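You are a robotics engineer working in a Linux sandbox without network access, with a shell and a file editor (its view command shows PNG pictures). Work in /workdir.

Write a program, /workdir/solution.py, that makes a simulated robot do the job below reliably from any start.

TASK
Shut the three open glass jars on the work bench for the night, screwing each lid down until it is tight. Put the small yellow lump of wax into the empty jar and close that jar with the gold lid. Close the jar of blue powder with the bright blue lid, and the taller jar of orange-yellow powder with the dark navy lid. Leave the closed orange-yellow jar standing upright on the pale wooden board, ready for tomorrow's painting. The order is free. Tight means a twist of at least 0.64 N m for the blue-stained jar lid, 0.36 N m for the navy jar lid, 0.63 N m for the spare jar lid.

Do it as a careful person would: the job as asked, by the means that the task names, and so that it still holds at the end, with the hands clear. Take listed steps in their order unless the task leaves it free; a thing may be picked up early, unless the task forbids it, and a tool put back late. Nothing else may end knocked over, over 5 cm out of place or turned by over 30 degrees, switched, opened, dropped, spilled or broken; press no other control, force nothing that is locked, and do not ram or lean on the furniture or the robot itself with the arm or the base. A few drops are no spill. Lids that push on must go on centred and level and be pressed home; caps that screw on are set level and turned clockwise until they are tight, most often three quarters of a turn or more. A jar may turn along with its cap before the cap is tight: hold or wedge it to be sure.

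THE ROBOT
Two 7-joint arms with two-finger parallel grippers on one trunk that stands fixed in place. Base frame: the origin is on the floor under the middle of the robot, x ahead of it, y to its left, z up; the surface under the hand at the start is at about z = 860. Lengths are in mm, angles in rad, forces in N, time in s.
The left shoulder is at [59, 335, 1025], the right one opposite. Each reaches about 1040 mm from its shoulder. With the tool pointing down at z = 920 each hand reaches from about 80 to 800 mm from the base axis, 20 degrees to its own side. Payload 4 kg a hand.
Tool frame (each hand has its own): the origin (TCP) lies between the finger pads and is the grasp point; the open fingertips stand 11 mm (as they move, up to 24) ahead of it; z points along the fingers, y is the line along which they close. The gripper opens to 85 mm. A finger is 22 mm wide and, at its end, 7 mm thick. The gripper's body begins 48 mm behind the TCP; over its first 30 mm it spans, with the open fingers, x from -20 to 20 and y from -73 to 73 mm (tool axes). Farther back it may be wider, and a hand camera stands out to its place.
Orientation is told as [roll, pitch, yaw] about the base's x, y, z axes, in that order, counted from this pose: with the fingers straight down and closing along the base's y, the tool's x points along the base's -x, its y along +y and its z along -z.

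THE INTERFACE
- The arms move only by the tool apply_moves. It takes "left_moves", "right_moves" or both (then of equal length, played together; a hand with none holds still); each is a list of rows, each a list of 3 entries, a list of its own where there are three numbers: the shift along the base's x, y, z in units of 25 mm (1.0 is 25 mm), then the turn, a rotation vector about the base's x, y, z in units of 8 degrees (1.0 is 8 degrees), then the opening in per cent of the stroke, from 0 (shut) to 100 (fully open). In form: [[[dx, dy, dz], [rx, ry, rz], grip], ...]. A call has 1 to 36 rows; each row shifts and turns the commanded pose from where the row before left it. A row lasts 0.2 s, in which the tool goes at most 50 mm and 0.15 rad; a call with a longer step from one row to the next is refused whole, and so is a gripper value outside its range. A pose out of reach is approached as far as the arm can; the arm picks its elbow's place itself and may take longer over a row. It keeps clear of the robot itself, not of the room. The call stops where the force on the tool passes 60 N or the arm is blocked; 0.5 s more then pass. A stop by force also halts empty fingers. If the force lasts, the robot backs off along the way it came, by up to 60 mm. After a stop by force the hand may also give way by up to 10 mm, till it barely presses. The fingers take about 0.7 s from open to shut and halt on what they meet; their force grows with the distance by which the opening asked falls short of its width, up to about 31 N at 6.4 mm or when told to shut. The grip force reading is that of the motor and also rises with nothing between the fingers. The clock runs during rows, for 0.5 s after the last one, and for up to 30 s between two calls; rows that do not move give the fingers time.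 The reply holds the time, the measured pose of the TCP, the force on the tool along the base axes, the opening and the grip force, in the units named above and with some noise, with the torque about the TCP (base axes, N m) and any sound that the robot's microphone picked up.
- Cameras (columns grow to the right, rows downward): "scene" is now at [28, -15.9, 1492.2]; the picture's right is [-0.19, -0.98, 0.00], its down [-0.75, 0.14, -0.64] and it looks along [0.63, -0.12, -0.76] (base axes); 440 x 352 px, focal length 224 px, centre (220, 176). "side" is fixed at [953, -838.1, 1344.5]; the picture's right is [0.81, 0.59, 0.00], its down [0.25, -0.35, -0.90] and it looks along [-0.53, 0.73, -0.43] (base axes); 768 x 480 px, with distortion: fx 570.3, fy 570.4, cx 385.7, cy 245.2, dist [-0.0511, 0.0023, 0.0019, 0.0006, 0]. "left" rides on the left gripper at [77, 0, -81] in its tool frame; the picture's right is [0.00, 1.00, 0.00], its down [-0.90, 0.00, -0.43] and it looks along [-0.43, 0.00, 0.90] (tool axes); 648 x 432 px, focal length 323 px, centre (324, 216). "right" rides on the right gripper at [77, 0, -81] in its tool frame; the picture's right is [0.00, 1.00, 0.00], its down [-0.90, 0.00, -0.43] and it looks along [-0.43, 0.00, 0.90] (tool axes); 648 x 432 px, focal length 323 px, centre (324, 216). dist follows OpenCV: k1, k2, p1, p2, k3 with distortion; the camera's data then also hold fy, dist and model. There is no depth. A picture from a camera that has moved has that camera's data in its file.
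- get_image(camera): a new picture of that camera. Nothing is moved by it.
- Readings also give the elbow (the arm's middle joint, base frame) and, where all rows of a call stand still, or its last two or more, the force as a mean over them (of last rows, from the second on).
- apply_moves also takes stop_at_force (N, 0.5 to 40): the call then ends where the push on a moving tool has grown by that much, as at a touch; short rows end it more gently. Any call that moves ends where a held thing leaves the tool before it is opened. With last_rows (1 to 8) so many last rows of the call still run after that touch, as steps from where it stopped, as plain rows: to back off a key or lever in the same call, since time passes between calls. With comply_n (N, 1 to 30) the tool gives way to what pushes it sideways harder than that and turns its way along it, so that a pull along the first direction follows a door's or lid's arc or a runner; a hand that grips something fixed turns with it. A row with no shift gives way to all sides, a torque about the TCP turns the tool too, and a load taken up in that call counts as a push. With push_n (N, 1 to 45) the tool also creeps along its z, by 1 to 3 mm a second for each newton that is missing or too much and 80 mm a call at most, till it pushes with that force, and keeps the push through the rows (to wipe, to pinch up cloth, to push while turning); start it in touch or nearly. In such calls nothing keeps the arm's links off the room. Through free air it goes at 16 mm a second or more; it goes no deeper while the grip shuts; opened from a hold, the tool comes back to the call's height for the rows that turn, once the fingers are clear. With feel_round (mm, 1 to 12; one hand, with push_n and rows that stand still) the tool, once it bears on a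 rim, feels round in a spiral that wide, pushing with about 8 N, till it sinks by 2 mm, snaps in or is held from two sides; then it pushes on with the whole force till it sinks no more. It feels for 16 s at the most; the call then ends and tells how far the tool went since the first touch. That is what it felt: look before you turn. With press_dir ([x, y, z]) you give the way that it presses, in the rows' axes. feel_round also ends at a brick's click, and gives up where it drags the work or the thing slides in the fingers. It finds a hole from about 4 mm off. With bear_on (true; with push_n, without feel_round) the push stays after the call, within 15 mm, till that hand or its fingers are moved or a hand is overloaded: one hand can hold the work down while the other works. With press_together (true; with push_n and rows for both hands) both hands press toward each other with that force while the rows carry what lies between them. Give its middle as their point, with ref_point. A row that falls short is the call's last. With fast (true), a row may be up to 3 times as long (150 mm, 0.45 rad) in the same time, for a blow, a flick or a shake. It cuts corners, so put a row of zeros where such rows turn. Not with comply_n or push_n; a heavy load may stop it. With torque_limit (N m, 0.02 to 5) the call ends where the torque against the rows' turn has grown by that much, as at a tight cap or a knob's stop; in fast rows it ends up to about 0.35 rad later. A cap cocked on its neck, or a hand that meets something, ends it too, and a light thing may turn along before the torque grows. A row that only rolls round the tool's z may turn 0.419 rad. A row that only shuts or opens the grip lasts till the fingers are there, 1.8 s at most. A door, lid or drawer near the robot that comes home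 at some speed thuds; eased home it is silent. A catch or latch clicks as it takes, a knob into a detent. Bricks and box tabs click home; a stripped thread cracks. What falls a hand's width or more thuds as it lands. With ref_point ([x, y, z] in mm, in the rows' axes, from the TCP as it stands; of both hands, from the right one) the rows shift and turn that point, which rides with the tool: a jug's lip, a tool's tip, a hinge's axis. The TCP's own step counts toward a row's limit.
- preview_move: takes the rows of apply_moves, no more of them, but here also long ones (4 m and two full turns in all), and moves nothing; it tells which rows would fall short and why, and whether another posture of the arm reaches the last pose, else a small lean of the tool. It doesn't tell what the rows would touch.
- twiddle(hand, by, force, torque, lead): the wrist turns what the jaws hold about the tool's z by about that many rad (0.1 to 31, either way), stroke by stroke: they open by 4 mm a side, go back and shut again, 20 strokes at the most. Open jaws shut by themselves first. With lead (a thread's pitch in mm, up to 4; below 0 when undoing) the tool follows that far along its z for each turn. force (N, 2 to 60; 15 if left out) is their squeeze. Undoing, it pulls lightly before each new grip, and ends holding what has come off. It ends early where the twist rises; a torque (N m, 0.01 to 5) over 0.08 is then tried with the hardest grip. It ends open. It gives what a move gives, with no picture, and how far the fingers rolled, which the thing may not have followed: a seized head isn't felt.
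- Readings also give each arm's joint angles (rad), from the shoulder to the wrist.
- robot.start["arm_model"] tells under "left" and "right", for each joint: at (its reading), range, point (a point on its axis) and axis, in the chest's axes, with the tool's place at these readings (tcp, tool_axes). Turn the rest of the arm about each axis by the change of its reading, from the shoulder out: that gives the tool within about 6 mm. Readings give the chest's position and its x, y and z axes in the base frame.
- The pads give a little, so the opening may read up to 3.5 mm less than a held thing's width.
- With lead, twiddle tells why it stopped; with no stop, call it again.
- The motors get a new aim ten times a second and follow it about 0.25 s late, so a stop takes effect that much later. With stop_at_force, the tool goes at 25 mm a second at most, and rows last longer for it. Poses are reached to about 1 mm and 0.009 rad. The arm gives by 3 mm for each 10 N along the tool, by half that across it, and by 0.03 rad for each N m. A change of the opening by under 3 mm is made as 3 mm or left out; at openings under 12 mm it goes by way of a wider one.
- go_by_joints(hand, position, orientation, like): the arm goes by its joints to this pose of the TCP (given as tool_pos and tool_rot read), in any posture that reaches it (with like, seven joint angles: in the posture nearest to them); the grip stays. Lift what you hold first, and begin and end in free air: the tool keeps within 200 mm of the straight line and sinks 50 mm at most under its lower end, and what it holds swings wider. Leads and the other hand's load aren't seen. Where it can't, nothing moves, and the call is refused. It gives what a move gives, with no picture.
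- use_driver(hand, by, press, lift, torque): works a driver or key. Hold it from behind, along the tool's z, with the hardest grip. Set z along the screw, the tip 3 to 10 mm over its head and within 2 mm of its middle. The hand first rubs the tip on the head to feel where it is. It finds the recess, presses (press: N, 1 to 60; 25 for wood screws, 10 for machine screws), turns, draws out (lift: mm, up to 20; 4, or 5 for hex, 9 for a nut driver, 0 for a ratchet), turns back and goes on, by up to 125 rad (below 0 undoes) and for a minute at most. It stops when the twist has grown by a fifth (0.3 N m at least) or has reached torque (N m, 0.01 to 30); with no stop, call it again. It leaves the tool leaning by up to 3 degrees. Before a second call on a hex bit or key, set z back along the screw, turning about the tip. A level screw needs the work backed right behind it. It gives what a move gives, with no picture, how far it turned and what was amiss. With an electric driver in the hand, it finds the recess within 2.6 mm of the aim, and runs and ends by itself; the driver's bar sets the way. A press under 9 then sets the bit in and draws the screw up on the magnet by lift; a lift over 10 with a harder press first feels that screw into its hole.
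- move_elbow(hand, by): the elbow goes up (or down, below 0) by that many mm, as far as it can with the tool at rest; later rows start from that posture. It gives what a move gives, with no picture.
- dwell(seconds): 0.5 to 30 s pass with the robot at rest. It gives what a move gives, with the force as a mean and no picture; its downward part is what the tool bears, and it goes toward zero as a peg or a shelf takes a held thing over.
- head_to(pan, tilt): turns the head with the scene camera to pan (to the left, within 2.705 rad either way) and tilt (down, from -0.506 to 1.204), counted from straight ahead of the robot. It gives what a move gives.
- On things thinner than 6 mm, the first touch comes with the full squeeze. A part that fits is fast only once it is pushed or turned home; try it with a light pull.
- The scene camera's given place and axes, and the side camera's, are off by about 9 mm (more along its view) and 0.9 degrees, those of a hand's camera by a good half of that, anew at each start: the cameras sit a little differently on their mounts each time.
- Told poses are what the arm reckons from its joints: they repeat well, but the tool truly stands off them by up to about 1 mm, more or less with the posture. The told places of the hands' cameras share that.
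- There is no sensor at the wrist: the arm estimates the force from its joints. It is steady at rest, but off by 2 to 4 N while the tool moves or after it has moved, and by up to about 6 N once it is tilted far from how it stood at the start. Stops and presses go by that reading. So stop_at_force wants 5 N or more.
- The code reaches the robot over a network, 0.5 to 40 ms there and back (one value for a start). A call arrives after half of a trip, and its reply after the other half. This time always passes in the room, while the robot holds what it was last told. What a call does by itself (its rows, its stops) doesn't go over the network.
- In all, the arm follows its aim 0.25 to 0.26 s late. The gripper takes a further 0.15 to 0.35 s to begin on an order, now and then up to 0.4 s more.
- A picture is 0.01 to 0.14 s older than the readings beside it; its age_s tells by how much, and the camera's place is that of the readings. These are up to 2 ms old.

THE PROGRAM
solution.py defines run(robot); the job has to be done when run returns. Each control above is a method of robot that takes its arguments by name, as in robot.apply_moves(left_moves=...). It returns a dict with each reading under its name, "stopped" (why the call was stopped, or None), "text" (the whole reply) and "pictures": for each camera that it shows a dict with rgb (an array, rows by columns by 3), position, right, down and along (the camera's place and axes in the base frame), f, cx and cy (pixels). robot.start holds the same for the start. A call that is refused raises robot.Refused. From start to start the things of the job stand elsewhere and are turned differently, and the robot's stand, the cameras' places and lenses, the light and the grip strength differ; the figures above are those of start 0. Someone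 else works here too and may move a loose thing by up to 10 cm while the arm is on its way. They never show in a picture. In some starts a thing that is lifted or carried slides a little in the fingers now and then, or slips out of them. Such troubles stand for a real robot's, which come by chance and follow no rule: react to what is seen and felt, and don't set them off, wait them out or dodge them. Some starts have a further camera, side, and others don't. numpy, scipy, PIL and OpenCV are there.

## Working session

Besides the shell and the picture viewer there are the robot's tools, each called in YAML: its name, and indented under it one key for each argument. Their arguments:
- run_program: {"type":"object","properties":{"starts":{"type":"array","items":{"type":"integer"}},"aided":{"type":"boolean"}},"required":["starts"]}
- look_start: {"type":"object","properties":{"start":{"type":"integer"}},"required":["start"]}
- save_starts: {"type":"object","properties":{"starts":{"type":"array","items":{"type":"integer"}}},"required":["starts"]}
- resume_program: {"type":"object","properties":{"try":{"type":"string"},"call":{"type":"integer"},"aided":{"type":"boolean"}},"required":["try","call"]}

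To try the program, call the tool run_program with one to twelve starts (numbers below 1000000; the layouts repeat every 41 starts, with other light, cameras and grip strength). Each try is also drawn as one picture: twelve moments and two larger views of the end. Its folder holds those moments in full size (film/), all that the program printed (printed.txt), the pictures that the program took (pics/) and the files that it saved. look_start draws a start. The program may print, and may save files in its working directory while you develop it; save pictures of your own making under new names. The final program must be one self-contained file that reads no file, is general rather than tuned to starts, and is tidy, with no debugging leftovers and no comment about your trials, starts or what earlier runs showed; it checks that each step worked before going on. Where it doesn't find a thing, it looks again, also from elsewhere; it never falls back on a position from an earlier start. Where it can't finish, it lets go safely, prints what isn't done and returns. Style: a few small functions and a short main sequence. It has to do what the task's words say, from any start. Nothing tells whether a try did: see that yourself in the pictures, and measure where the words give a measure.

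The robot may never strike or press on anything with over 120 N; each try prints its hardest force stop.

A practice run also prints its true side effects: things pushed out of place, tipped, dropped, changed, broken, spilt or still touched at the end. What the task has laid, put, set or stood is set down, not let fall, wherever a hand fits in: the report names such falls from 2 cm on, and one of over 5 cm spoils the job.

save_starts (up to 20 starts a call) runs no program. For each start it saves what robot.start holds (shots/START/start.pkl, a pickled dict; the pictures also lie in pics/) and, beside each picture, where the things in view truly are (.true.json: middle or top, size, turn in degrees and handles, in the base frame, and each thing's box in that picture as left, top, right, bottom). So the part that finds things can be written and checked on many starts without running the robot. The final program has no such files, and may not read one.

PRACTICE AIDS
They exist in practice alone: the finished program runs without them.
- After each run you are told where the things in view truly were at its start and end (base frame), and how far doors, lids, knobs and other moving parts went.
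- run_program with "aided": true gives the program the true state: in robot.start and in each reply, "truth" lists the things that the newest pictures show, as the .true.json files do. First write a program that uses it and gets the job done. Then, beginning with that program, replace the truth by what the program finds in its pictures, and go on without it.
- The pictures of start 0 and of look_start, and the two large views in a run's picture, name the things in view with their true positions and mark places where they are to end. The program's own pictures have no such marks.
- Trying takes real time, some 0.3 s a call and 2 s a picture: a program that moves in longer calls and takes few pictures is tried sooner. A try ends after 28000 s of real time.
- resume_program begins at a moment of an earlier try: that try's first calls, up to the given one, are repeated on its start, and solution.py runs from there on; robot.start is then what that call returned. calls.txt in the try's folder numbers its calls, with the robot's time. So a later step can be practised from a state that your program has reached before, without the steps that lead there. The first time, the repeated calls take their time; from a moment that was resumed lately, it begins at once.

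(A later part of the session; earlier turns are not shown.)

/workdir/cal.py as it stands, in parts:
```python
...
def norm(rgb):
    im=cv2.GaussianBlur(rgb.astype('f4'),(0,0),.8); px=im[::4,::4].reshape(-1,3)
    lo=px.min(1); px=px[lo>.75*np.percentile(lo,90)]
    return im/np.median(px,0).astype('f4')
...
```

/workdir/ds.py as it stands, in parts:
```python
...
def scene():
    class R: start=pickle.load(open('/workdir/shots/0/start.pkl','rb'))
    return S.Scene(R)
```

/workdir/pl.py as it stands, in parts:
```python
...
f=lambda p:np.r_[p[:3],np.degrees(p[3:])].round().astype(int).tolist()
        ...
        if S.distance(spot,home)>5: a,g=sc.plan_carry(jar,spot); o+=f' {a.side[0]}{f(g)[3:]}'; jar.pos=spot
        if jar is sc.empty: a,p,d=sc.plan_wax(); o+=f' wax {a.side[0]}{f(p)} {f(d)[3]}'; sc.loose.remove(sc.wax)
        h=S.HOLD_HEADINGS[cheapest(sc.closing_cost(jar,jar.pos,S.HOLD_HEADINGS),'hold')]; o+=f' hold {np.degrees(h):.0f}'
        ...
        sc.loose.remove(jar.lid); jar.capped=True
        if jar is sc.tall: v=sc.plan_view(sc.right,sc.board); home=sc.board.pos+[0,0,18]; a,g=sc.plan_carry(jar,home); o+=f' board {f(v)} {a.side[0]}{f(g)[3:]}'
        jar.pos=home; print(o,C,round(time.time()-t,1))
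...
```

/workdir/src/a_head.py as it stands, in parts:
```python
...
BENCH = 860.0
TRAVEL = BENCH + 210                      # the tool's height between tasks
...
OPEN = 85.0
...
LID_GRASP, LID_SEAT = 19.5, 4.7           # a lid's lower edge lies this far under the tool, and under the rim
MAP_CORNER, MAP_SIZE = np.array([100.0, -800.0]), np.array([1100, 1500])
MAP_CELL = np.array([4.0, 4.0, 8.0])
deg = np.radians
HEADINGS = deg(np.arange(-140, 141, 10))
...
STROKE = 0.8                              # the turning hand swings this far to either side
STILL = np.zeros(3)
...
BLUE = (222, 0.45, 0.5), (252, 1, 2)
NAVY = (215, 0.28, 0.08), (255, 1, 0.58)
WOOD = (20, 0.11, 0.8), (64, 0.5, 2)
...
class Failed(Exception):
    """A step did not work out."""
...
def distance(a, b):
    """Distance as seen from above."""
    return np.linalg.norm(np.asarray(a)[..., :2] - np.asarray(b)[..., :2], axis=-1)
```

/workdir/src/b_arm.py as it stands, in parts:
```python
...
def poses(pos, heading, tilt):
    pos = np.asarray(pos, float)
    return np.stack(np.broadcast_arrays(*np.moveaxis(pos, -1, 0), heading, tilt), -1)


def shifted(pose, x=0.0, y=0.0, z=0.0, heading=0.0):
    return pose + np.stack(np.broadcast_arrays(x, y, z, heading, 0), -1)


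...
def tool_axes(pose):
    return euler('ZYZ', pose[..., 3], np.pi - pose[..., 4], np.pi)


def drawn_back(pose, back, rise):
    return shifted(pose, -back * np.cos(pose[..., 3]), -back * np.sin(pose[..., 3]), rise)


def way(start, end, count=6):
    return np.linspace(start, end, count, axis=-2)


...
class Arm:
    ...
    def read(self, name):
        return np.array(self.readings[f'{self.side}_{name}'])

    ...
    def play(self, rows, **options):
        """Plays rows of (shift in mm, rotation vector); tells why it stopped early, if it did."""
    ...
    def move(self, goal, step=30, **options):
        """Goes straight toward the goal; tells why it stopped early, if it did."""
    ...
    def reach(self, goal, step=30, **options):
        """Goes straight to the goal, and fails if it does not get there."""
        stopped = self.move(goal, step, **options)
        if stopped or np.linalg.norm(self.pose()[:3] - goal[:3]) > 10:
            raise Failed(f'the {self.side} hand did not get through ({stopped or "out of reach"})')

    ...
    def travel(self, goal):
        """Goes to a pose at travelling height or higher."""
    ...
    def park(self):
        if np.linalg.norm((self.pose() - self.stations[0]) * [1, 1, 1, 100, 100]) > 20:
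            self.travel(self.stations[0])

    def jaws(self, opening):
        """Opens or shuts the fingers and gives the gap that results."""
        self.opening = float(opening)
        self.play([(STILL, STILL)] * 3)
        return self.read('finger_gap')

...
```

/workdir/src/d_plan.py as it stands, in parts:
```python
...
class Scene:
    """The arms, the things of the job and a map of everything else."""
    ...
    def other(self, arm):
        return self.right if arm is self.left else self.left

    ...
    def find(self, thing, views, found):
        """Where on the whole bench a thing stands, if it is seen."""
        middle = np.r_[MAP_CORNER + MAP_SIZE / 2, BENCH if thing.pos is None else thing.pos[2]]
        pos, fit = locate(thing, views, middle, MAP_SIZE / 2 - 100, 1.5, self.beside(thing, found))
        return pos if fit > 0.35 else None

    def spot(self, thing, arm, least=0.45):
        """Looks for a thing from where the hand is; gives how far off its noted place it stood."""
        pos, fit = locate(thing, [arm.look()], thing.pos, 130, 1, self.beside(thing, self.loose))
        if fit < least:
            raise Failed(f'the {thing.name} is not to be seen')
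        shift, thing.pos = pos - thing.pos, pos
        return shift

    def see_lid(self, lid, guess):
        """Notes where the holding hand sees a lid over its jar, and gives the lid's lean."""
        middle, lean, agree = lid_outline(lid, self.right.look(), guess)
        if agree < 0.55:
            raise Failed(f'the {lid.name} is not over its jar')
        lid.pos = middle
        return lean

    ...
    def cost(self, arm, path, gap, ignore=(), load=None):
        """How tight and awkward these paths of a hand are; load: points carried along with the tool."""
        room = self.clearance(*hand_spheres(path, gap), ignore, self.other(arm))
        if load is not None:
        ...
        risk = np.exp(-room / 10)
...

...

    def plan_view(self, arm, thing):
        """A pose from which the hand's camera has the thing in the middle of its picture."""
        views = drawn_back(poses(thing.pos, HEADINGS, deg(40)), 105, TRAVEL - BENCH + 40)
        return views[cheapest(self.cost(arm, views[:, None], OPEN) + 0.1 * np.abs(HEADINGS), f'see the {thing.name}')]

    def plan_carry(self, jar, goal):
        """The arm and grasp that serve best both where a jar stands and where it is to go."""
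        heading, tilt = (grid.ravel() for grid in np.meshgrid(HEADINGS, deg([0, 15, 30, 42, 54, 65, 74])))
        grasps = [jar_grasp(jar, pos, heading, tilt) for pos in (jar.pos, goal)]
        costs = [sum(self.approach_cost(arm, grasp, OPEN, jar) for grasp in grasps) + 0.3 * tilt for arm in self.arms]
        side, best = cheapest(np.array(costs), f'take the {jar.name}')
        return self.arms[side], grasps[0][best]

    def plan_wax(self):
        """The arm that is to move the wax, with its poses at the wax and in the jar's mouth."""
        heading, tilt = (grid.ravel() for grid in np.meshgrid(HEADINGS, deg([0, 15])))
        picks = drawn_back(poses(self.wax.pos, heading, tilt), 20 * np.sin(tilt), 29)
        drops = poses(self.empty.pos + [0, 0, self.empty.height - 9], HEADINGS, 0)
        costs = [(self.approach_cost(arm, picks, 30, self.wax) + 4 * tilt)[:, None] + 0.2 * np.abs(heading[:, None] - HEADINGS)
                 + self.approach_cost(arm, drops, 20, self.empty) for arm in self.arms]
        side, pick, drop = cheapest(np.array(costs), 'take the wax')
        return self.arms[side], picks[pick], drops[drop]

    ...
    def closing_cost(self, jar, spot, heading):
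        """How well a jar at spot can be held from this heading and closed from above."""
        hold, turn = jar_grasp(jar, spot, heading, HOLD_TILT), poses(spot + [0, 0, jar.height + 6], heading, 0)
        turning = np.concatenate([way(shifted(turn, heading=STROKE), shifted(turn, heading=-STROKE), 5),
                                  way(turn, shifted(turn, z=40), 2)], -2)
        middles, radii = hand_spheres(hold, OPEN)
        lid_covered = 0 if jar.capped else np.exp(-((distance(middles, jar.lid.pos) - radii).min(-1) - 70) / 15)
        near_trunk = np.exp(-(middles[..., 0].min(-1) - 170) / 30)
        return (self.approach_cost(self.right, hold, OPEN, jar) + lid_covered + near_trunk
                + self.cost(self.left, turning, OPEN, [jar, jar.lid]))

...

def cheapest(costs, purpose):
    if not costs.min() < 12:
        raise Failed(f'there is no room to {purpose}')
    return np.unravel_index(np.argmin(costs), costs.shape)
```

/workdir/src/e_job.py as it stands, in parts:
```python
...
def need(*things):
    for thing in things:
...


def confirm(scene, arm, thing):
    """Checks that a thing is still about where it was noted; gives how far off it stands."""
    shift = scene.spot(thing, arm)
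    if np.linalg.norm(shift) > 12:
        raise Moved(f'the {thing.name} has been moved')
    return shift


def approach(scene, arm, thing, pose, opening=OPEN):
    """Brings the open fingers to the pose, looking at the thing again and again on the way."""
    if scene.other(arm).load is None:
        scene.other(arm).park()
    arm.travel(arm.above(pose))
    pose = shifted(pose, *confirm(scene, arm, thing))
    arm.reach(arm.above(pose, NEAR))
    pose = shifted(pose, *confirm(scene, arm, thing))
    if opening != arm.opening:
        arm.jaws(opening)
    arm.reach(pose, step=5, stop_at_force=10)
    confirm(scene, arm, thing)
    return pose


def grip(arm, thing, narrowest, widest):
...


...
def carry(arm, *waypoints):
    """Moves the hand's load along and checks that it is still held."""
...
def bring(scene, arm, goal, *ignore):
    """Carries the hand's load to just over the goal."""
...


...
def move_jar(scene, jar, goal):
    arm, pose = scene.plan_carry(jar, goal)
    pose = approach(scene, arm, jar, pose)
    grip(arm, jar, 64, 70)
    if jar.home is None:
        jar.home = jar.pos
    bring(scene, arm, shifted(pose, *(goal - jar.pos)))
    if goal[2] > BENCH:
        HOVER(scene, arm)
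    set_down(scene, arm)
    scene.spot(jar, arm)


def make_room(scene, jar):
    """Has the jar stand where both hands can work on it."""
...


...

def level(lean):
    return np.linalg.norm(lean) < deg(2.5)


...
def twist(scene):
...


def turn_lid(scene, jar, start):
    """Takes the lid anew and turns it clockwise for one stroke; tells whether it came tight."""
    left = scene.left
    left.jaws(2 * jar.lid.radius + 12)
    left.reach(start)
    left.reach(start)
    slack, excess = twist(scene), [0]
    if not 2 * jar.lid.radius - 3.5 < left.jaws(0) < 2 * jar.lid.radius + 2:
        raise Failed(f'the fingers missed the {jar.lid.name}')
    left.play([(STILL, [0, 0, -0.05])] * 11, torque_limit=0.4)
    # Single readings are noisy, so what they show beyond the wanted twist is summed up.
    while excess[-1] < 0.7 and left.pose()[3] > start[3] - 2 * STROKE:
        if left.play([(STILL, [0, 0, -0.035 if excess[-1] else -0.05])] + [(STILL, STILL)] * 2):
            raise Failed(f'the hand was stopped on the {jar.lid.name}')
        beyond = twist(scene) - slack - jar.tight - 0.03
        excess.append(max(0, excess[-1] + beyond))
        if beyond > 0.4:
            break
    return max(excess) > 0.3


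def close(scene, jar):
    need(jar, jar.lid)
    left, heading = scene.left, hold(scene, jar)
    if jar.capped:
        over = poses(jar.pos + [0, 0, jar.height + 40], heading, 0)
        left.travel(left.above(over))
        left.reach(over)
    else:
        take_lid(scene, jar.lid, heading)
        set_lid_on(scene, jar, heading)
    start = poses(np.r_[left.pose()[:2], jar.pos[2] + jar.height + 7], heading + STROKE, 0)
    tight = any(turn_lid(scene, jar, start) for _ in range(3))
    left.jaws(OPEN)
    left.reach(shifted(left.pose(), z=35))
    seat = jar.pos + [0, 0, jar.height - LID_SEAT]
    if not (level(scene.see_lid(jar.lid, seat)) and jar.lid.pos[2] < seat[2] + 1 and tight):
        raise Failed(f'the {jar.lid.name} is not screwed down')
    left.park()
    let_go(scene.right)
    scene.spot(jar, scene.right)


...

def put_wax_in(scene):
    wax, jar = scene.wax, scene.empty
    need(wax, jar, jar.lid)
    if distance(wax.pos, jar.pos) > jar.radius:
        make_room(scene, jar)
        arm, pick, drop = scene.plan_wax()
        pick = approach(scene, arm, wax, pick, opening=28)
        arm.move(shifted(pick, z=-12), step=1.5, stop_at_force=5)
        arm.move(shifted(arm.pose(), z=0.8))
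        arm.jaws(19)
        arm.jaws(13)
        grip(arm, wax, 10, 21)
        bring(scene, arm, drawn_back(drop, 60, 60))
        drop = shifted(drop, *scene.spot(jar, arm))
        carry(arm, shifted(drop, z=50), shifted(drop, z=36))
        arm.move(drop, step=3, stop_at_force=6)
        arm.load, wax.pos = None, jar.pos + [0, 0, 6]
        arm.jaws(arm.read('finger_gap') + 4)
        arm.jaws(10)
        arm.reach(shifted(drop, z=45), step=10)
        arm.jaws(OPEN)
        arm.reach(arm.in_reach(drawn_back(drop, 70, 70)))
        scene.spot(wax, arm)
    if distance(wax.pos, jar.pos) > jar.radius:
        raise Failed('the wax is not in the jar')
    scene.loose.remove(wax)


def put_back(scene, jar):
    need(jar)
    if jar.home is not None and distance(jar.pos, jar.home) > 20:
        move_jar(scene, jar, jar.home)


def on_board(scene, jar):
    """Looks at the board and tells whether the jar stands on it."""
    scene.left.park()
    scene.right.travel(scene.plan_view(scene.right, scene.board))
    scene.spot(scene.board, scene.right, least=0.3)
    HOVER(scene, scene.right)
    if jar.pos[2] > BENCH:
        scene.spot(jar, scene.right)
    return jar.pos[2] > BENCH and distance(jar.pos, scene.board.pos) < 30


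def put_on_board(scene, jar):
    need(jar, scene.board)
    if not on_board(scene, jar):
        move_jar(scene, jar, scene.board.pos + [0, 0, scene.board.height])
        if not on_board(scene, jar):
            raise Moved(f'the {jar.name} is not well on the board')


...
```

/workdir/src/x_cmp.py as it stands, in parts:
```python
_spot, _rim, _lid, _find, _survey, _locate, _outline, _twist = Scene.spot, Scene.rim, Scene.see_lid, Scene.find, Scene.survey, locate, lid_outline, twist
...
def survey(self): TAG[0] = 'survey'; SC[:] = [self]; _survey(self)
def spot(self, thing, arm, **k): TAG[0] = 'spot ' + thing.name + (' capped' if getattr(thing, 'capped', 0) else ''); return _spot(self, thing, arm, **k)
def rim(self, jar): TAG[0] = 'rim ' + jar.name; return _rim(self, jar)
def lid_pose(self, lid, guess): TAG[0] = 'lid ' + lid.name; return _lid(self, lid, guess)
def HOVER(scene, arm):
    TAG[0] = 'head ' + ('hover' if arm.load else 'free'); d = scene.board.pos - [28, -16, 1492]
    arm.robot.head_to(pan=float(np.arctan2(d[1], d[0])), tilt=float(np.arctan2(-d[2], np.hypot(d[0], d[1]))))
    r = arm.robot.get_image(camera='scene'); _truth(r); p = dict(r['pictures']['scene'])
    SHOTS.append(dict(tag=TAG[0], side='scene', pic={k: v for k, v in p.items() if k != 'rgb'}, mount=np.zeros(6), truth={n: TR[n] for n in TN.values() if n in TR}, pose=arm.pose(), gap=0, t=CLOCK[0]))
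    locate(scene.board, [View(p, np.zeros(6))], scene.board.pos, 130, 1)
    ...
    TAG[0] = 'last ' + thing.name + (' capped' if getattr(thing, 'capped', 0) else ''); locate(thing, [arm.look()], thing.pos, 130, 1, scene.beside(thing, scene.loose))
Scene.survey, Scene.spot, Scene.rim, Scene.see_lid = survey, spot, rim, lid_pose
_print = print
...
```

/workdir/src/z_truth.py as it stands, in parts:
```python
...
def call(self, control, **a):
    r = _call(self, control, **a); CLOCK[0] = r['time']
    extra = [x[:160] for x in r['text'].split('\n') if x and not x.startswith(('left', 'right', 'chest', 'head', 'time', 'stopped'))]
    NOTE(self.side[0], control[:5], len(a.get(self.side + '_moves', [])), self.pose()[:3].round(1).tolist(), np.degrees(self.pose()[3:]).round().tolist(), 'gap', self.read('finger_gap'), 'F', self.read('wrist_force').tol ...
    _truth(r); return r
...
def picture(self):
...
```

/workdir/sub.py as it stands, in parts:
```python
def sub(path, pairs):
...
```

```bash
cd /workdir; python - <<'E'
from sub import sub
sub('src/a_head.py',[("NAVY = (215, 0.28, 0.08), (255, 1, 0.58)","NAVY = (220, 0.2, 0.08), (255, 1, 0.63)")])
sub('src/d_plan.py',[("return pos if fit > 0.35 else None","return pos if fit > 0.3 else None"),
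('''    def plan_view(self, arm, thing):
        """A pose from which the hand's camera has the thing in the middle of its picture."""
        views = drawn_back(poses(thing.pos, HEADINGS, deg(40)), 105, TRAVEL - BENCH + 40)
        return views[cheapest(self.cost(arm, views[:, None], OPEN) + 0.1 * np.abs(HEADINGS), f'see the {thing.name}')]
''','''    def plan_view(self, thing):
        """An arm and a pose from which its camera looks down at the thing."""
        heading, tilt = headings_by_tilts(25, 40, 55)
        views = poses(thing.pos, heading, tilt)
        views[:, :3] -= tool_axes(views) @ LOOKED_AT
        costs = [self.cost(arm, views[:, None], OPEN) + 0.1 * np.abs(heading) + tilt for arm in self.arms]
        side, best = cheapest(np.array(costs), f'see the {thing.name}')
        return self.arms[side], views[best]
'''),
("heading, tilt = (grid.ravel() for grid in np.meshgrid(HEADINGS, deg([0, 15, 30, 42, 54, 65, 74])))","heading, tilt = headings_by_tilts(0, 15, 30, 42, 54, 65, 74)"),
("heading, tilt = (grid.ravel() for grid in np.meshgrid(HEADINGS, deg([0, 15])))","heading, tilt = headings_by_tilts(0, 15)"),
('''def cheapest(costs, purpose):''','''def headings_by_tilts(*degrees):
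    return [grid.ravel() for grid in np.meshgrid(HEADINGS, deg(degrees))]


def cheapest(costs, purpose):''')])
sub('src/a_head.py',[("MAP_CORNER, MAP_SIZE =","LOOKED_AT = np.array([-84, 0, 256])        # a point in the middle of a hand camera's picture, in tool axes\nMAP_CORNER, MAP_SIZE =")])
sub('src/e_job.py',[('''def confirm(scene, arm, thing):''','''def inspect(scene, thing, least=0.45):
    """Looks down at a thing and notes where it is; gives the arm that looks."""
    arm, pose = scene.plan_view(thing)
    scene.other(arm).park()
    arm.travel(pose)
    scene.spot(thing, arm, least)
    return arm


def confirm(scene, arm, thing):'''),
('''looking at the thing again and again on the way."""''','''looking at the thing twice on the way."""'''),
('''    arm.reach(pose, step=5, stop_at_force=10)
    confirm(scene, arm, thing)
''','''    arm.reach(pose, step=5, stop_at_force=10)
'''),
('''    if goal[2] > BENCH:
        HOVER(scene, arm)
''',''),
('''def level(lean):
    return np.linalg.norm(lean) < deg(2.5)
''','''def level(lean, within=2.5):
    return np.linalg.norm(lean) < deg(within)
'''),
('''    """Takes the lid anew and turns it clockwise for one stroke; tells whether it came tight."""''',
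'''    """Takes the lid anew and turns it clockwise for one stroke; sums up the twists felt beyond the wanted one."""'''),
("    slack, excess = twist(scene), [0]\n","    slack, beyond = twist(scene), np.zeros(1)\n"),
('''    # Single readings are noisy, so what they show beyond the wanted twist is summed up.
    while excess[-1] < 0.7 and left.pose()[3] > start[3] - 2 * STROKE:
        if left.play([(STILL, [0, 0, -0.035 if excess[-1] else -0.05])] + [(STILL, STILL)] * 2):
            raise Failed(f'the hand was stopped on the {jar.lid.name}')
        beyond = twist(scene) - slack - jar.tight - 0.03
        excess.append(max(0, excess[-1] + beyond))
        if beyond > 0.4:
            break
    return max(excess) > 0.3
''','''    # The readings are noisy and may be off, so the stroke goes on until they lie well beyond.
    while np.maximum(beyond - 0.28, 0).sum() < 0.28 and left.pose()[3] > start[3] - 2 * STROKE:
        if left.play([(STILL, [0, 0, -0.035 if beyond[-1] else -0.05])] + [(STILL, STILL)] * 2):
            raise Failed(f'the hand was stopped on the {jar.lid.name}')
        beyond = np.append(beyond, max(twist(scene) - slack - jar.tight, 0))
    return beyond.sum()
'''),
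("    tight = any(turn_lid(scene, jar, start) for _ in range(3))\n","    tight = any(felt > 0.5 for felt in itertools.accumulate(turn_lid(scene, jar, start) for _ in range(3)))\n"),
("if not (level(scene.see_lid(jar.lid, seat)) and","if not (level(scene.see_lid(jar.lid, seat), within=3.5) and"),
])
s=open('src/e_job.py').read()
a=s.index('def put_wax_in'); b=s.index('def put_back')
s=s[:a]+'''def move_wax(scene, wax, jar):
    """Takes the wax off the bench and lets it go inside the jar's mouth."""
    arm, pick, drop = scene.plan_wax()
    pick = approach(scene, arm, wax, pick, opening=28)
    arm.move(shifted(pick, z=-12), step=1.5, stop_at_force=5)
    arm.move(shifted(arm.pose(), z=0.8))
    arm.jaws(19)
    arm.jaws(13)
    grip(arm, wax, 10, 21)
    bring(scene, arm, drawn_back(drop, 60, 60))
    drop = shifted(drop, *scene.spot(jar, arm))
    carry(arm, shifted(drop, z=50), shifted(drop, z=36))
    arm.move(drop, step=3, stop_at_force=6)
    arm.load = None
    arm.jaws(arm.read('finger_gap') + 4)
    arm.jaws(10)
    arm.reach(shifted(drop, z=45), step=10)
    arm.jaws(OPEN)


def put_wax_in(scene):
    wax, jar = scene.wax, scene.empty
    need(jar)
    if wax.pos is not None and distance(wax.pos, jar.pos) > jar.radius:
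        make_room(scene, jar)
        move_wax(scene, wax, jar)
    wax.pos = jar.pos
    inspect(scene, wax)
    if distance(wax.pos, jar.pos) > jar.radius:
        raise Failed('the wax is not in the jar')
    scene.loose.remove(wax)


'''+s[b:]
a=s.index('def on_board'); b=s.index('def put_on_board')
s=s[:a]+'''def on_board(scene, jar):
    """Looks at the board and tells whether the jar stands on it."""
    arm = inspect(scene, scene.board, least=0.3)
    if jar.pos[2] > BENCH:
        scene.spot(jar, arm)
    return jar.pos[2] > BENCH and distance(jar.pos, scene.board.pos) < 30


'''+s[b:]
open('src/e_job.py','w').write(s)
sub('src/d_plan.py',[("lid_covered = 0 if jar.capped else","lid_covered = 0 if jar.capped or jar.lid.pos is None else")])
s=open('src/x_cmp.py').read()
a=s.index('def HOVER'); b=s.index('Scene.survey, Scene.spot')
s=(s[:a]+s[b:]).replace("def spot(self, thing, arm, **k)","def spot(self, thing, arm, *k)").replace("_spot(self, thing, arm, **k)","_spot(self, thing, arm, *k)")
open('src/x_cmp.py','w').write(s)
sub('src/z_truth.py',[("'F', self.read('wrist_force').tolist(),","'G', self.read('grip_force'), 'F', self.read('wrist_force').tolist(),")])
sub('pl.py',[("v=sc.plan_view(sc.right,sc.board); home","va,v=sc.plan_view(sc.board); o+=' '+va.side[0]; home"),("o+=f' wax {a.side[0]}{f(p)} {f(d)[3]}';","o+=f' wax {a.side[0]}{f(p)} {f(d)[3]}'; sc.wax.pos=jar.pos; va,v=sc.plan_view(sc.wax); o+=f' see {va.side[0]}{f(v)[2:]}';")])
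E
sed -i 's/s\/ q \\\[/s\/ G [0-9.-]+\/\/; s\/ q \\[/' lg.sh; cat lg.sh; ./mk.sh log; python pl.py runs/019_start13 runs/019_start16 runs/022_start9 runs/022_start14 runs/020_start3 | cut -c1-200; python sv.py 019 02 | grep -v ^count | cut -c1-170;  python sp.py 02 | grep -v ^count | cut -c1-110
```

```text
#!/bin/bash
# lg.sh run t0 t1
awk -v a=$2 -v b=$3 '$1+0>=a && $1+0<=b' runs/$1/log.txt | sed -E 's/ G [0-9.-]+//; s/ q \[[^]]*\]//; s/the force on the tool changed.*/TOUCH/; s/; the commanded.*//' | cut -c1-${4:-210}
1038 ../solution.py
runs/019_start13 [('board', 10.1), ('orange', 1.3), ('blue j', 1.4), ('empty ', 1.6), ('navy l', 1.0), ('bright', 1.2), ('gold l', 1.0), ('wax', 1.3)]
  orange [615, 94]->[615, 94] hold 90 r board [768, -424, 1110, 0, 40] r[30, 42] [1.18, 1.18, 0.06, 0.7, 0.81] 0.6
  empty  [324, 55]->[420, 90] l[-100, 0] wax r[409, -343, 889, -90, 0] -90 see l[1128, 0, 25] hold 82 [1.62, 0.02, 0.36, 0.45, 0.58, 0.09] 0.6
  blue j [645, 208]->[680, 170] l[-10, 15] hold 90 [1.22, 0.11, 0.31, 0.04] 0.5
runs/019_start16 [('board', 4.2), ('orange', 0.8), ('blue j', 2.0), ('empty ', 2.4), ('navy l', 0.9), ('bright', 0.5), ('gold l', 0.6), ('wax', 1.6)]
  orange [612, -299]->[660, 210] r[70, 42] hold 90 r board [388, -307, 1128, 0, 25] r[50, 30] [1.82, 0.33, 0.15, 0.04, 0.45, 0.41] 0.6
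  empty  [294, 85]->[640, 230] l[-80, 0] wax l[303, -3, 889, -80, 0] -80 see l[1128, 0, 25] hold 90 [1.79, 0.1, 0.09, 0.44, 0.25, 0.03] 0.6
  blue j [532, 74]->[532, 74] hold 60 [0.33, 0.33, 0.01] 0.4
runs/022_start9 [('board', 7.1), ('orange', 1.2), ('blue j', 1.2), ('empty ', 0.9), ('navy l', 0.6), ('bright', 0.6), ('gold l', 0.8), ('wax', 1.2)]
  orange [891, -190]->[660, 130] r[10, 42] hold 90 r board [459, -398, 1128, 0, 25] r[40, 30] [1.86, 0.55, 0.33, 0.03, 0.44, 0.27] 0.6
  empty  [335, 206]->[520, 110] l[20, 0] wax r[457, -200, 889, 110, 0] 110 see l[1128, 0, 25] hold 75 [1.34, 0.07, 0.22, 0.44, 0.17, 0.02] 0.6
  blue j [682, 240]->[682, 240] hold 90 [0.36, 0.36, 0.02] 0.4
runs/022_start14 [('board', 4.6), ('orange', 0.2), ('blue j', 3.2), ('empty ', 1.0), ('navy l', 0.5), ('bright', 0.7), ('gold l', 0.9), ('wax', 0.9)]
  orange [543, -242]->[540, 150] r[60, 15] hold 15 r board [485, -491, 1128, 0, 25] r[30, 15] [1.84, 0.16, 0.32, 0.03, 0.44, 0.19] 0.6
  empty  [613, 33]->[500, 90] l[-30, 15] wax r[463, -341, 889, 90, 0] 90 see l[1128, 0, 25] hold 75 [1.39, 0.1, 0.2, 0.44, 0.24, 0.03] 0.5
  blue j [607, 243]->[480, 110] l[-70, 0] hold 75 [1.37, 0.08, 0.26, 0.03] 0.5
runs/020_start3 [('board', 7.0), ('orange', 1.0), ('blue j', 0.8), ('empty ', 0.8), ('navy l', 1.0), ('bright', 0.9), ('gold l', 1.1), ('wax', 0.4)]
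  orange [685, 245]->[685, 245] hold 15 r board [782, -303, 1128, 0, 25] r[20, 42] [0.64, 0.64, 0.05, 0.61, 0.67] 0.6
  empty  [390, 284]->[460, 170] l[-50, 0] wax l[570, 108, 889, -60, 0] -60 see l[1128, 0, 25] hold 82 [1.24, 0.07, 0.07, 0.44, 0.19, 0.03] 0.6
  blue j [719, 136]->[660, 170] l[-20, 15] hold 38 [1.02, 0.14, 0.09, 0.04] 0.5
blue jar                              n41 true min 0.57 med 0.72 false max 0.51 margin 0.20 err 1.6/3.5 [(0.57, 0.38, [382, 358], '021_start5', 487), (0.63, 0.4, [382, 36
blue jar capped                       n3 true min 0.86 med 0.87 false max 0.43 margin 0.43 err 0.8/1.0 [(0.86, 0.43, [476, 128], '022_start14', 1109), (0.87, 0.43, [476, 
board                                 n44 true min 0.38 med 0.68 false max 0.45 margin 0.11 err 6.7/10.0 [(0.38, 0.28, [520, -350], '022_start9', 812), (0.45, 0.3, [526, 
bright blue lid                       n41 true min 0.72 med 0.90 false max 0.48 margin 0.33 err 0.9/2.5 [(0.72, 0.39, [374, 365], '022_start47', 12), (0.73, 0.37, [371, 3
empty jar                             n37 true min 0.64 med 0.78 false max 0.50 margin 0.24 err 1.0/3.8 [(0.74, 0.5, [1020, -538], '020_start48', 364), (0.64, 0.37, [826,
empty jar capped                      n7 true min 0.89 med 0.90 false max 0.45 margin 0.45 err 1.0/1.1 [(0.89, 0.45, [614, 49], '022_start14', 1109), (0.89, 0.45, [614, 4
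gold lid                              n37 true min 0.85 med 0.90 false max 0.48 margin 0.41 err 0.9/2.2 [(0.89, 0.48, [287, 285], '021_start6', 12), (0.88, 0.47, [272, 31
navy lid                              n26 true min 0.85 med 0.91 false max 0.47 margin 0.43 err 0.8/1.7 [(0.89, 0.47, [335, 65], '022_start46', 12), (0.85, 0.42, [490, -1
orange-yellow jar                     n26 true min 0.70 med 0.80 false max 0.33 margin 0.38 err 1.0/2.5 [(0.71, 0.33, [878, -156], '022_start10', 12), (0.75, 0.32, [773, 
orange-yellow jar capped              n18 true min 0.49 med 0.75 false max 0.49 margin 0.23 err 1.3/2.3 [(0.49, 0.26, [511, -479], '022_start14', 1109), (0.51, 0.28, [511
wax                                   n37 true min 0.29 med 0.68 false max 0.22 margin 0.08 err 1.2/2.9 [(0.29, 0.21, [914, 109], '020_start3', 397), (0.33, 0.2, [915, 10
spot blue jar                  n68 true 0.75/1.00 false 0.59 margin 0.35 err 1.4/3.2 [(0.75, '022_start14/pics
spot blue jar capped           n57 true 0.88/0.95 false 0.28 margin 0.62 err 1.1/3.5 [(0.88, '020_start1/pics/
spot board                     n49 true 0.39/0.49 false 0.41 margin 0.05 err 3.5/6.9 [(0.39, '020_start2/pics/
spot bright blue lid           n32 true 0.94/0.97 false 0.22 margin 0.74 err 1.5/4.8 [(0.94, '022_start14/pics
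spot empty jar                 n90 true 0.80/0.93 false 0.77 margin 0.14 err 1.3/3.0 [(0.8, '020_start3/pics/2
spot empty jar capped          n45 true 0.92/0.96 false 0.50 margin 0.44 err 1.2/2.3 [(0.92, '022_start14/pics
spot gold lid                  n32 true 0.90/0.96 false 0.23 margin 0.67 err 1.3/4.6 [(0.9, '022_start46/pics/
spot navy lid                  n38 true 0.94/0.96 false 0.24 margin 0.73 err 1.4/4.1 [(0.94, '022_start15/pics
spot orange-yellow jar         n89 true 0.84/1.01 false 0.43 margin 0.52 err 0.9/3.2 [(0.84, '022_start9/pics/
spot orange-yellow jar capped  n100 true 0.90/0.94 false 0.24 margin 0.70 err 1.0/4.2 [(0.9, '021_start8/pics/
spot wax                       n48 true 0.61/0.84 false 0.10 margin 0.61 err 1.2/4.0 [(0.61, '020_start2/pics/
```

run_program:
  starts: [17,18,19,20,21,22,23,14]
  aided: true

```text
start 17: the program ran to its end; ended at 644 s after 311 calls; force stops 0; side effects: none; picture: runs/023_start17/film.png
truly, at the start (base frame, mm): wax lump middle [275.0, -236.0, 865.0], turned -83.0 degrees; spare jar middle [339.0, 54.0, 903.0], turned 158.0 degrees; blue pigment jar middle [645.0, 282.0, 903.0], turned -72.0 degrees; ochre pigment jar middle [659.0, 90.0, 918.0], turned -10.0 degrees; birch painting panel middle [588.0, -383.0, 869.0], turned 56.0 degrees; navy jar lid middle [440.0, 0.0, 865.0], turned -90.0 degrees; spare jar lid middle [380.0, 250.0, 865.0], turned -90.0 degrees; blue-stained jar lid middle [480.0, 300.0, 865.0], turned -90.0 degrees; white tissue middle [597.0, -124.0, 861.0], its own corners [[568.0, -50.0, 861.0], [527.0, -162.0, 860.0], [625.0, -198.0, 860.0], [666.0, -86.0, 862.0]], 100% lying open; lilac tissue middle [599.0, -103.0, 860.0], its own corners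 [[577.0, -26.0, 860.0], [526.0, -135.0, 860.0], [621.0, -179.0, 860.0], [672.0, -71.0, 860.0]], 100% lying open; pencil middle [621.0, -42.0, 863.0], turned 157.0 degrees; pigment spoon middle [600.0, 375.0, 867.0], turned 5.0 degrees
truly, at the end (base frame, mm): wax lump middle [340.0, 49.0, 870.0], turned -72.0 degrees; spare jar middle [340.0, 52.0, 903.0], turned 153.0 degrees; blue pigment jar middle [644.0, 281.0, 903.0], turned -72.0 degrees; ochre pigment jar middle [592.0, -381.0, 936.0], turned -12.0 degrees; birch painting panel middle [588.0, -383.0, 869.0], turned 56.0 degrees; navy jar lid middle [592.0, -381.0, 991.0], turned 178.0 degrees; batch stamp middle [480.0, -570.0, 899.0], turned -90.0 degrees; blue-stained jar lid middle [644.0, 281.0, 943.0], turned 180.0 degrees; recipe card middle [330.0, -630.0, 860.0], its own corners [[288.0, -569.0, 860.0], [296.0, -696.0, 860.0], [372.0, -691.0, 860.0], [363.0, -564.0, 860.0]], 100% lying open; pigment spoon middle [600.0, 375.0, 867.0], turned 5.0 degrees; spare jar lid middle [340.0, 52.0, 943.0], turned -174.0 degrees; granite grinding slab middle [615.0, 535.0, 870.0], turned -87.0 degrees; weighing dish middle [400.0, 690.0, 875.0], turned -90.0 degrees; sponge middle [630.0, -570.0, 876.0]
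truly, parts that move: right hot plate heat dial turns from 210 (shut) to 0 (open) degrees: 210 at the start, 210 to 210 on the way, 210 at the end; left hot plate heat dial turns from 210 (shut) to 0 (open) degrees: 210 at the start, 210 to 210 on the way, 210 at the end
246 While trying to put the wax into the empty jar: the empty jar slid down in the fingers.

start 18: the program ran to its end; ended at 541 s after 287 calls; force stops 0; side effects: none; picture: runs/023_start18/film.png
truly, at the start (base frame, mm): wax lump middle [539.0, -364.0, 865.0], turned 18.0 degrees; spare jar middle [407.0, 101.0, 903.0], turned -146.0 degrees; blue pigment jar middle [721.0, 135.0, 903.0], turned -139.0 degrees; ochre pigment jar middle [804.0, -168.0, 918.0], turned 155.0 degrees; birch painting panel middle [701.0, -351.0, 869.0], turned 150.0 degrees; spare jar lid middle [480.0, 250.0, 865.0], turned -90.0 degrees; navy jar lid middle [540.0, 0.0, 865.0], turned -90.0 degrees
truly, at the end (base frame, mm): wax lump middle [415.0, 99.0, 870.0], turned 12.0 degrees; spare jar middle [409.0, 101.0, 903.0], turned -150.0 degrees; blue pigment jar middle [721.0, 136.0, 903.0], turned -140.0 degrees; ochre pigment jar middle [706.0, -355.0, 936.0], turned 152.0 degrees; birch painting panel middle [701.0, -351.0, 869.0], turned 150.0 degrees; spare jar lid middle [409.0, 101.0, 943.0], turned 179.0 degrees; navy jar lid middle [706.0, -355.0, 991.0], turned -179.0 degrees; batch stamp middle [580.0, -570.0, 899.0], turned -90.0 degrees; recipe card middle [430.0, -630.0, 860.0], its own corners [[388.0, -569.0, 860.0], [396.0, -696.0, 860.0], [472.0, -691.0, 860.0], [463.0, -564.0, 860.0]], 100% lying open
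truly, parts that move: right hot plate heat dial turns from 210 (shut) to 0 (open) degrees: 210 at the start, 210 to 210 on the way, 210 at the end

start 19: the program ran to its end; ended at 918 s after 426 calls; force stops 0; side effects: none; picture: runs/023_start19/film.png
truly, at the start (base frame, mm): wax lump middle [323.0, -188.0, 865.0], turned -85.0 degrees; spare jar middle [351.0, 1.0, 903.0], turned 150.0 degrees; blue pigment jar middle [691.0, 268.0, 903.0], turned -85.0 degrees; ochre pigment jar middle [630.0, 172.0, 918.0], turned 53.0 degrees; birch painting panel middle [617.0, -306.0, 869.0], turned -37.0 degrees; spare jar lid middle [430.0, 250.0, 865.0], turned -90.0 degrees; blue-stained jar lid middle [530.0, 300.0, 865.0], turned -90.0 degrees; navy jar lid middle [490.0, 0.0, 865.0], turned -90.0 degrees; white tissue middle [647.0, -124.0, 861.0], its own corners [[618.0, -50.0, 861.0], [577.0, -162.0, 860.0], [675.0, -198.0, 860.0], [716.0, -86.0, 862.0]], 100% lying open; lilac tissue middle [649.0, -103.0, 860.0], its own corners [[627.0, -26.0, 860.0], [576.0, -135.0, 860.0], [671.0, -179.0, 860.0], [722.0, -71.0, 860.0]], 100% lying open; pencil middle [671.0, -42.0, 863.0], turned 157.0 degrees; pigment spoon middle [650.0, 375.0, 867.0], turned 5.0 degrees
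truly, at the end (base frame, mm): wax lump middle [371.0, 4.0, 870.0], turned -101.0 degrees; spare jar middle [350.0, 1.0, 903.0], turned 157.0 degrees; blue pigment jar middle [691.0, 264.0, 903.0], turned -91.0 degrees; ochre pigment jar middle [620.0, -310.0, 936.0], turned 65.0 degrees; birch painting panel middle [617.0, -306.0, 869.0], turned -37.0 degrees; navy jar lid middle [620.0, -310.0, 991.0], turned -168.0 degrees; batch stamp middle [530.0, -570.0, 899.0], turned -90.0 degrees; recipe card middle [380.0, -630.0, 860.0], its own corners [[338.0, -569.0, 860.0], [346.0, -696.0, 860.0], [422.0, -691.0, 860.0], [413.0, -564.0, 860.0]], 100% lying open; blue-stained jar lid middle [691.0, 264.0, 943.0], turned 174.0 degrees; weighing dish middle [450.0, 690.0, 875.0], turned -90.0 degrees
truly, parts that move: right hot plate heat dial turns from 210 (shut) to 0 (open) degrees: 210 at the start, 210 to 210 on the way, 210 at the end
212 While trying to stand the orange-yellow jar on the board: the orange-yellow jar slipped out of the fingers.
557 While trying to put the jar with the wax back: the empty jar slipped out of the fingers.
682 While trying to put the jar with the wax back: the empty jar slid down in the fingers.

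start 20: the program ran to its end; ended at 651 s after 348 calls; force stops 0; side effects: none; picture: runs/023_start20/film.png
truly, at the start (base frame, mm): wax lump middle [434.0, -294.0, 865.0], turned 152.0 degrees; spare jar middle [675.0, 77.0, 903.0], turned -57.0 degrees; blue pigment jar middle [774.0, 162.0, 903.0], turned -2.0 degrees; ochre pigment jar middle [703.0, -259.0, 918.0], turned -83.0 degrees; birch painting panel middle [527.0, -472.0, 869.0], turned -22.0 degrees; spare jar lid middle [430.0, 200.0, 865.0], turned -90.0 degrees; blue-stained jar lid middle [530.0, 250.0, 865.0], turned -90.0 degrees; navy jar lid middle [490.0, -50.0, 865.0], turned -90.0 degrees
truly, at the end (base frame, mm): wax lump middle [658.0, 93.0, 872.0], turned -44.0 degrees; spare jar middle [675.0, 78.0, 903.0], turned -57.0 degrees; blue pigment jar middle [771.0, 162.0, 903.0], turned -3.0 degrees; ochre pigment jar middle [534.0, -475.0, 936.0], turned -89.0 degrees; birch painting panel middle [527.0, -472.0, 869.0], turned -22.0 degrees; navy jar lid middle [534.0, -475.0, 991.0], turned 177.0 degrees; batch stamp middle [530.0, -620.0, 899.0], turned -90.0 degrees; weighing dish middle [450.0, 640.0, 875.0], turned -90.0 degrees; recipe card middle [380.0, -680.0, 860.0], its own corners [[338.0, -619.0, 860.0], [346.0, -746.0, 860.0], [422.0, -741.0, 860.0], [413.0, -614.0, 860.0]], 100% lying open
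truly, parts that move: right hot plate heat dial turns from 210 (shut) to 0 (open) degrees: 210 at the start, 210 to 210 on the way, 210 at the end; left hot plate heat dial turns from 210 (shut) to 0 (open) degrees: 210 at the start, 210 to 210 on the way, 210 at the end

start 21: the program ran to its end; ended at 598 s after 322 calls; force stops 0; side effects: none; picture: runs/023_start21/film.png
truly, at the start (base frame, mm): wax lump middle [386.0, -265.0, 865.0], turned 32.0 degrees; spare jar middle [690.0, 2.0, 903.0], turned 171.0 degrees; blue pigment jar middle [752.0, 194.0, 903.0], turned 47.0 degrees; ochre pigment jar middle [632.0, -295.0, 918.0], turned -87.0 degrees; birch painting panel middle [866.0, -343.0, 869.0], turned -125.0 degrees; dried dye root middle [645.0, -299.0, 951.0], turned -112.0 degrees; dried dye root middle [651.0, -304.0, 952.0], turned -117.0 degrees; spare jar lid middle [430.0, 200.0, 865.0], turned -90.0 degrees; navy jar lid middle [490.0, -50.0, 865.0], turned -90.0 degrees; blue-stained jar lid middle [530.0, 250.0, 865.0], turned -90.0 degrees; white tissue middle [647.0, -174.0, 861.0], its own corners [[618.0, -100.0, 861.0], [577.0, -212.0, 860.0], [675.0, -248.0, 860.0], [716.0, -136.0, 862.0]], 100% lying open; lilac tissue middle [649.0, -153.0, 860.0], its own corners [[627.0, -76.0, 860.0], [576.0, -184.0, 860.0], [671.0, -229.0, 860.0], [722.0, -121.0, 860.0]], 100% lying open; pencil middle [671.0, -92.0, 863.0], turned 157.0 degrees
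truly, at the end (base frame, mm): wax lump middle [710.0, 85.0, 870.0], turned 25.0 degrees; spare jar middle [714.0, 78.0, 903.0], turned 162.0 degrees; blue pigment jar middle [752.0, 192.0, 903.0], turned 47.0 degrees; ochre pigment jar middle [869.0, -350.0, 936.0], turned -88.0 degrees; birch painting panel middle [866.0, -343.0, 869.0], turned -125.0 degrees; weighing dish middle [450.0, 640.0, 875.0], turned -90.0 degrees; batch stamp middle [530.0, -620.0, 899.0], turned -90.0 degrees; recipe card middle [380.0, -680.0, 860.0], its own corners [[338.0, -619.0, 860.0], [347.0, -746.0, 860.0], [422.0, -741.0, 860.0], [413.0, -614.0, 860.0]], 100% lying open
truly, parts that move: right hot plate heat dial turns from 210 (shut) to 0 (open) degrees: 210 at the start, 210 to 210 on the way, 210 at the end; timer dial turns from 0 (shut) to 355 (open) degrees: 0 at the start, 0 to 0 on the way, 0 at the end
250 While trying to put the wax into the empty jar: the empty jar has been moved.
259 While trying to put the wax into the empty jar: the empty jar has been moved.

start 22: the program ran to its end; ended at 496 s after 271 calls; force stops 0; side effects: none; picture: runs/023_start22/film.png
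truly, at the start (base frame, mm): wax lump middle [553.0, 57.0, 865.0], turned -30.0 degrees; spare jar middle [315.0, 252.0, 903.0], turned 179.0 degrees; blue pigment jar middle [668.0, 189.0, 903.0], turned -4.0 degrees; ochre pigment jar middle [740.0, -160.0, 918.0], turned -66.0 degrees; birch painting panel middle [524.0, -365.0, 869.0], turned 58.0 degrees; navy jar lid middle [490.0, 0.0, 865.0], turned -90.0 degrees; lilac tissue middle [649.0, -103.0, 860.0], its own corners [[627.0, -26.0, 860.0], [576.0, -135.0, 860.0], [671.0, -179.0, 860.0], [722.0, -71.0, 860.0]], 100% lying open; white tissue middle [647.0, -124.0, 861.0], its own corners [[618.0, -50.0, 861.0], [577.0, -162.0, 860.0], [675.0, -198.0, 860.0], [716.0, -86.0, 862.0]], 100% lying open; pencil middle [671.0, -42.0, 863.0], turned 157.0 degrees; dried dye root middle [761.0, -162.0, 952.0], turned -96.0 degrees; spare jar lid middle [430.0, 250.0, 865.0], turned -90.0 degrees; blue-stained jar lid middle [530.0, 300.0, 865.0], turned -90.0 degrees
truly, at the end (base frame, mm): wax lump middle [328.0, 143.0, 870.0], turned -35.0 degrees; spare jar middle [326.0, 153.0, 903.0], turned 177.0 degrees; blue pigment jar middle [667.0, 187.0, 903.0], turned -14.0 degrees; ochre pigment jar middle [522.0, -365.0, 936.0], turned -66.0 degrees; birch painting panel middle [524.0, -365.0, 869.0], turned 58.0 degrees; navy jar lid middle [522.0, -365.0, 991.0], turned 164.0 degrees; spare jar lid middle [326.0, 153.0, 943.0], turned -179.0 degrees; batch stamp middle [530.0, -570.0, 899.0], turned -90.0 degrees; recipe card middle [380.0, -630.0, 860.0], its own corners [[338.0, -569.0, 860.0], [346.0, -696.0, 860.0], [422.0, -691.0, 860.0], [413.0, -564.0, 860.0]], 100% lying open; blue-stained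 jar lid middle [667.0, 187.0, 943.0], turned 169.0 degrees; weighing dish middle [450.0, 690.0, 875.0], turned -90.0 degrees
truly, parts that move: right hot plate heat dial turns from 210 (shut) to 0 (open) degrees: 210 at the start, 210 to 210 on the way, 210 at the end
254 While trying to put the wax into the empty jar: the empty jar has been moved.

start 23: the program ran to its end; ended at 491 s after 250 calls; force stops 0; side effects: none; picture: runs/023_start23/film.png
truly, at the start (base frame, mm): wax lump middle [377.0, -194.0, 865.0], turned -112.0 degrees; spare jar middle [464.0, 144.0, 903.0], turned 29.0 degrees; blue pigment jar middle [664.0, 101.0, 903.0], turned -141.0 degrees; ochre pigment jar middle [744.0, -28.0, 918.0], turned -90.0 degrees; birch painting panel middle [658.0, -329.0, 869.0], turned 144.0 degrees; spare jar lid middle [430.0, 250.0, 865.0], turned -90.0 degrees; navy jar lid middle [490.0, 0.0, 865.0], turned -90.0 degrees; blue-stained jar lid middle [530.0, 300.0, 865.0], turned -90.0 degrees; white tissue middle [647.0, -124.0, 861.0], its own corners [[618.0, -50.0, 861.0], [577.0, -162.0, 860.0], [675.0, -198.0, 860.0], [716.0, -86.0, 862.0]], 100% lying open; lilac tissue middle [649.0, -103.0, 860.0], its own corners [[627.0, -26.0, 860.0], [576.0, -135.0, 860.0], [671.0, -179.0, 860.0], [722.0, -71.0, 860.0]], 100% lying open
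truly, at the end (base frame, mm): wax lump middle [465.0, 145.0, 870.0], turned -104.0 degrees; spare jar middle [464.0, 145.0, 903.0], turned 31.0 degrees; blue pigment jar middle [662.0, 100.0, 903.0], turned -150.0 degrees; ochre pigment jar middle [663.0, -331.0, 936.0], turned -80.0 degrees; birch painting panel middle [658.0, -329.0, 869.0], turned 144.0 degrees; navy jar lid middle [663.0, -331.0, 991.0], turned -177.0 degrees; spare jar lid middle [464.0, 145.0, 943.0], turned -178.0 degrees; batch stamp middle [530.0, -570.0, 899.0], turned -90.0 degrees; recipe card middle [380.0, -630.0, 860.0], its own corners [[338.0, -569.0, 860.0], [346.0, -696.0, 860.0], [422.0, -691.0, 860.0], [413.0, -564.0, 860.0]], 100% lying open; weighing dish middle [450.0, 690.0, 875.0], turned -90.0 degrees
truly, parts that move: right hot plate heat dial turns from 210 (shut) to 0 (open) degrees: 210 at the start, 210 to 210 on the way, 210 at the end

start 14: the program ran to its end; ended at 896 s after 456 calls; force stops 0; side effects: none; picture: runs/023_start14/film.png
truly, at the start (base frame, mm): wax lump middle [463.0, -342.0, 865.0], turned -103.0 degrees; spare jar middle [613.0, 32.0, 903.0], turned 152.0 degrees; blue pigment jar middle [606.0, 240.0, 903.0], turned 62.0 degrees; ochre pigment jar middle [543.0, -242.0, 918.0], turned -50.0 degrees; birch painting panel middle [513.0, -490.0, 869.0], turned -172.0 degrees; dried dye root middle [556.0, -238.0, 951.0], turned -74.0 degrees; dried dye root middle [564.0, -238.0, 952.0], turned -79.0 degrees; spare jar lid middle [380.0, 200.0, 865.0], turned -90.0 degrees; blue-stained jar lid middle [480.0, 250.0, 865.0], turned -90.0 degrees; navy jar lid middle [440.0, -50.0, 865.0], turned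 -90.0 degrees; white tissue middle [597.0, -174.0, 861.0], its own corners [[568.0, -100.0, 861.0], [527.0, -212.0, 860.0], [625.0, -248.0, 860.0], [666.0, -136.0, 862.0]], 100% lying open; lilac tissue middle [599.0, -153.0, 860.0], its own corners [[577.0, -76.0, 860.0], [526.0, -185.0, 860.0], [621.0, -229.0, 860.0], [672.0, -121.0, 860.0]], 100% lying open; pencil middle [621.0, -92.0, 863.0], turned 157.0 degrees; pigment spoon middle [600.0, 325.0, 867.0], turned 5.0 degrees; typed paper slip middle [730.0, 59.0, 860.0], its own corners [[734.0, 76.0, 860.0], [721.0, 45.0, 860.0], [726.0, 43.0, 860.0], [739.0, 74.0, 860.0]], 100% lying open
truly, at the end (base frame, mm): wax lump middle [620.0, 30.0, 870.0], turned -110.0 degrees; spare jar middle [613.0, 33.0, 903.0], turned 146.0 degrees; blue pigment jar middle [607.0, 241.0, 903.0], turned 46.0 degrees; ochre pigment jar middle [518.0, -488.0, 936.0], turned -67.0 degrees; birch painting panel middle [513.0, -490.0, 869.0], turned -172.0 degrees; navy jar lid middle [518.0, -488.0, 991.0], turned 154.0 degrees; blue-stained jar lid middle [607.0, 241.0, 943.0], turned 159.0 degrees; batch stamp middle [480.0, -620.0, 899.0], turned -90.0 degrees; weighing dish middle [400.0, 640.0, 875.0], turned -90.0 degrees; granite grinding slab middle [615.0, 485.0, 870.0], turned -87.0 degrees; pigment spoon middle [600.0, 325.0, 867.0], turned 5.0 degrees; porcelain muller middle [535.0, 660.0, 911.0], turned -90.0 degrees; recipe card middle [330.0, -680.0, 860.0], its own corners [[288.0, -619.0, 860.0], [296.0, -746.0, 860.0], [372.0, -741.0, 860.0], [363.0, -614.0, 860.0]], 100% lying open
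truly, parts that move: right hot plate heat dial turns from 210 (shut) to 0 (open) degrees: 210 at the start, 210 to 210 on the way, 210 at the end; left hot plate heat dial turns from 210 (shut) to 0 (open) degrees: 210 at the start, 210 to 210 on the way, 210 at the end; paint cleaner spray trigger turns from 0 (shut) to 20 (open) degrees: -0 at the start, -0 to -0 on the way, -0 at the end
242 While trying to stand the orange-yellow jar on the board: the orange-yellow jar slid down in the fingers.
598 While trying to put the jar with the wax back: the empty jar slipped out of the fingers.
```

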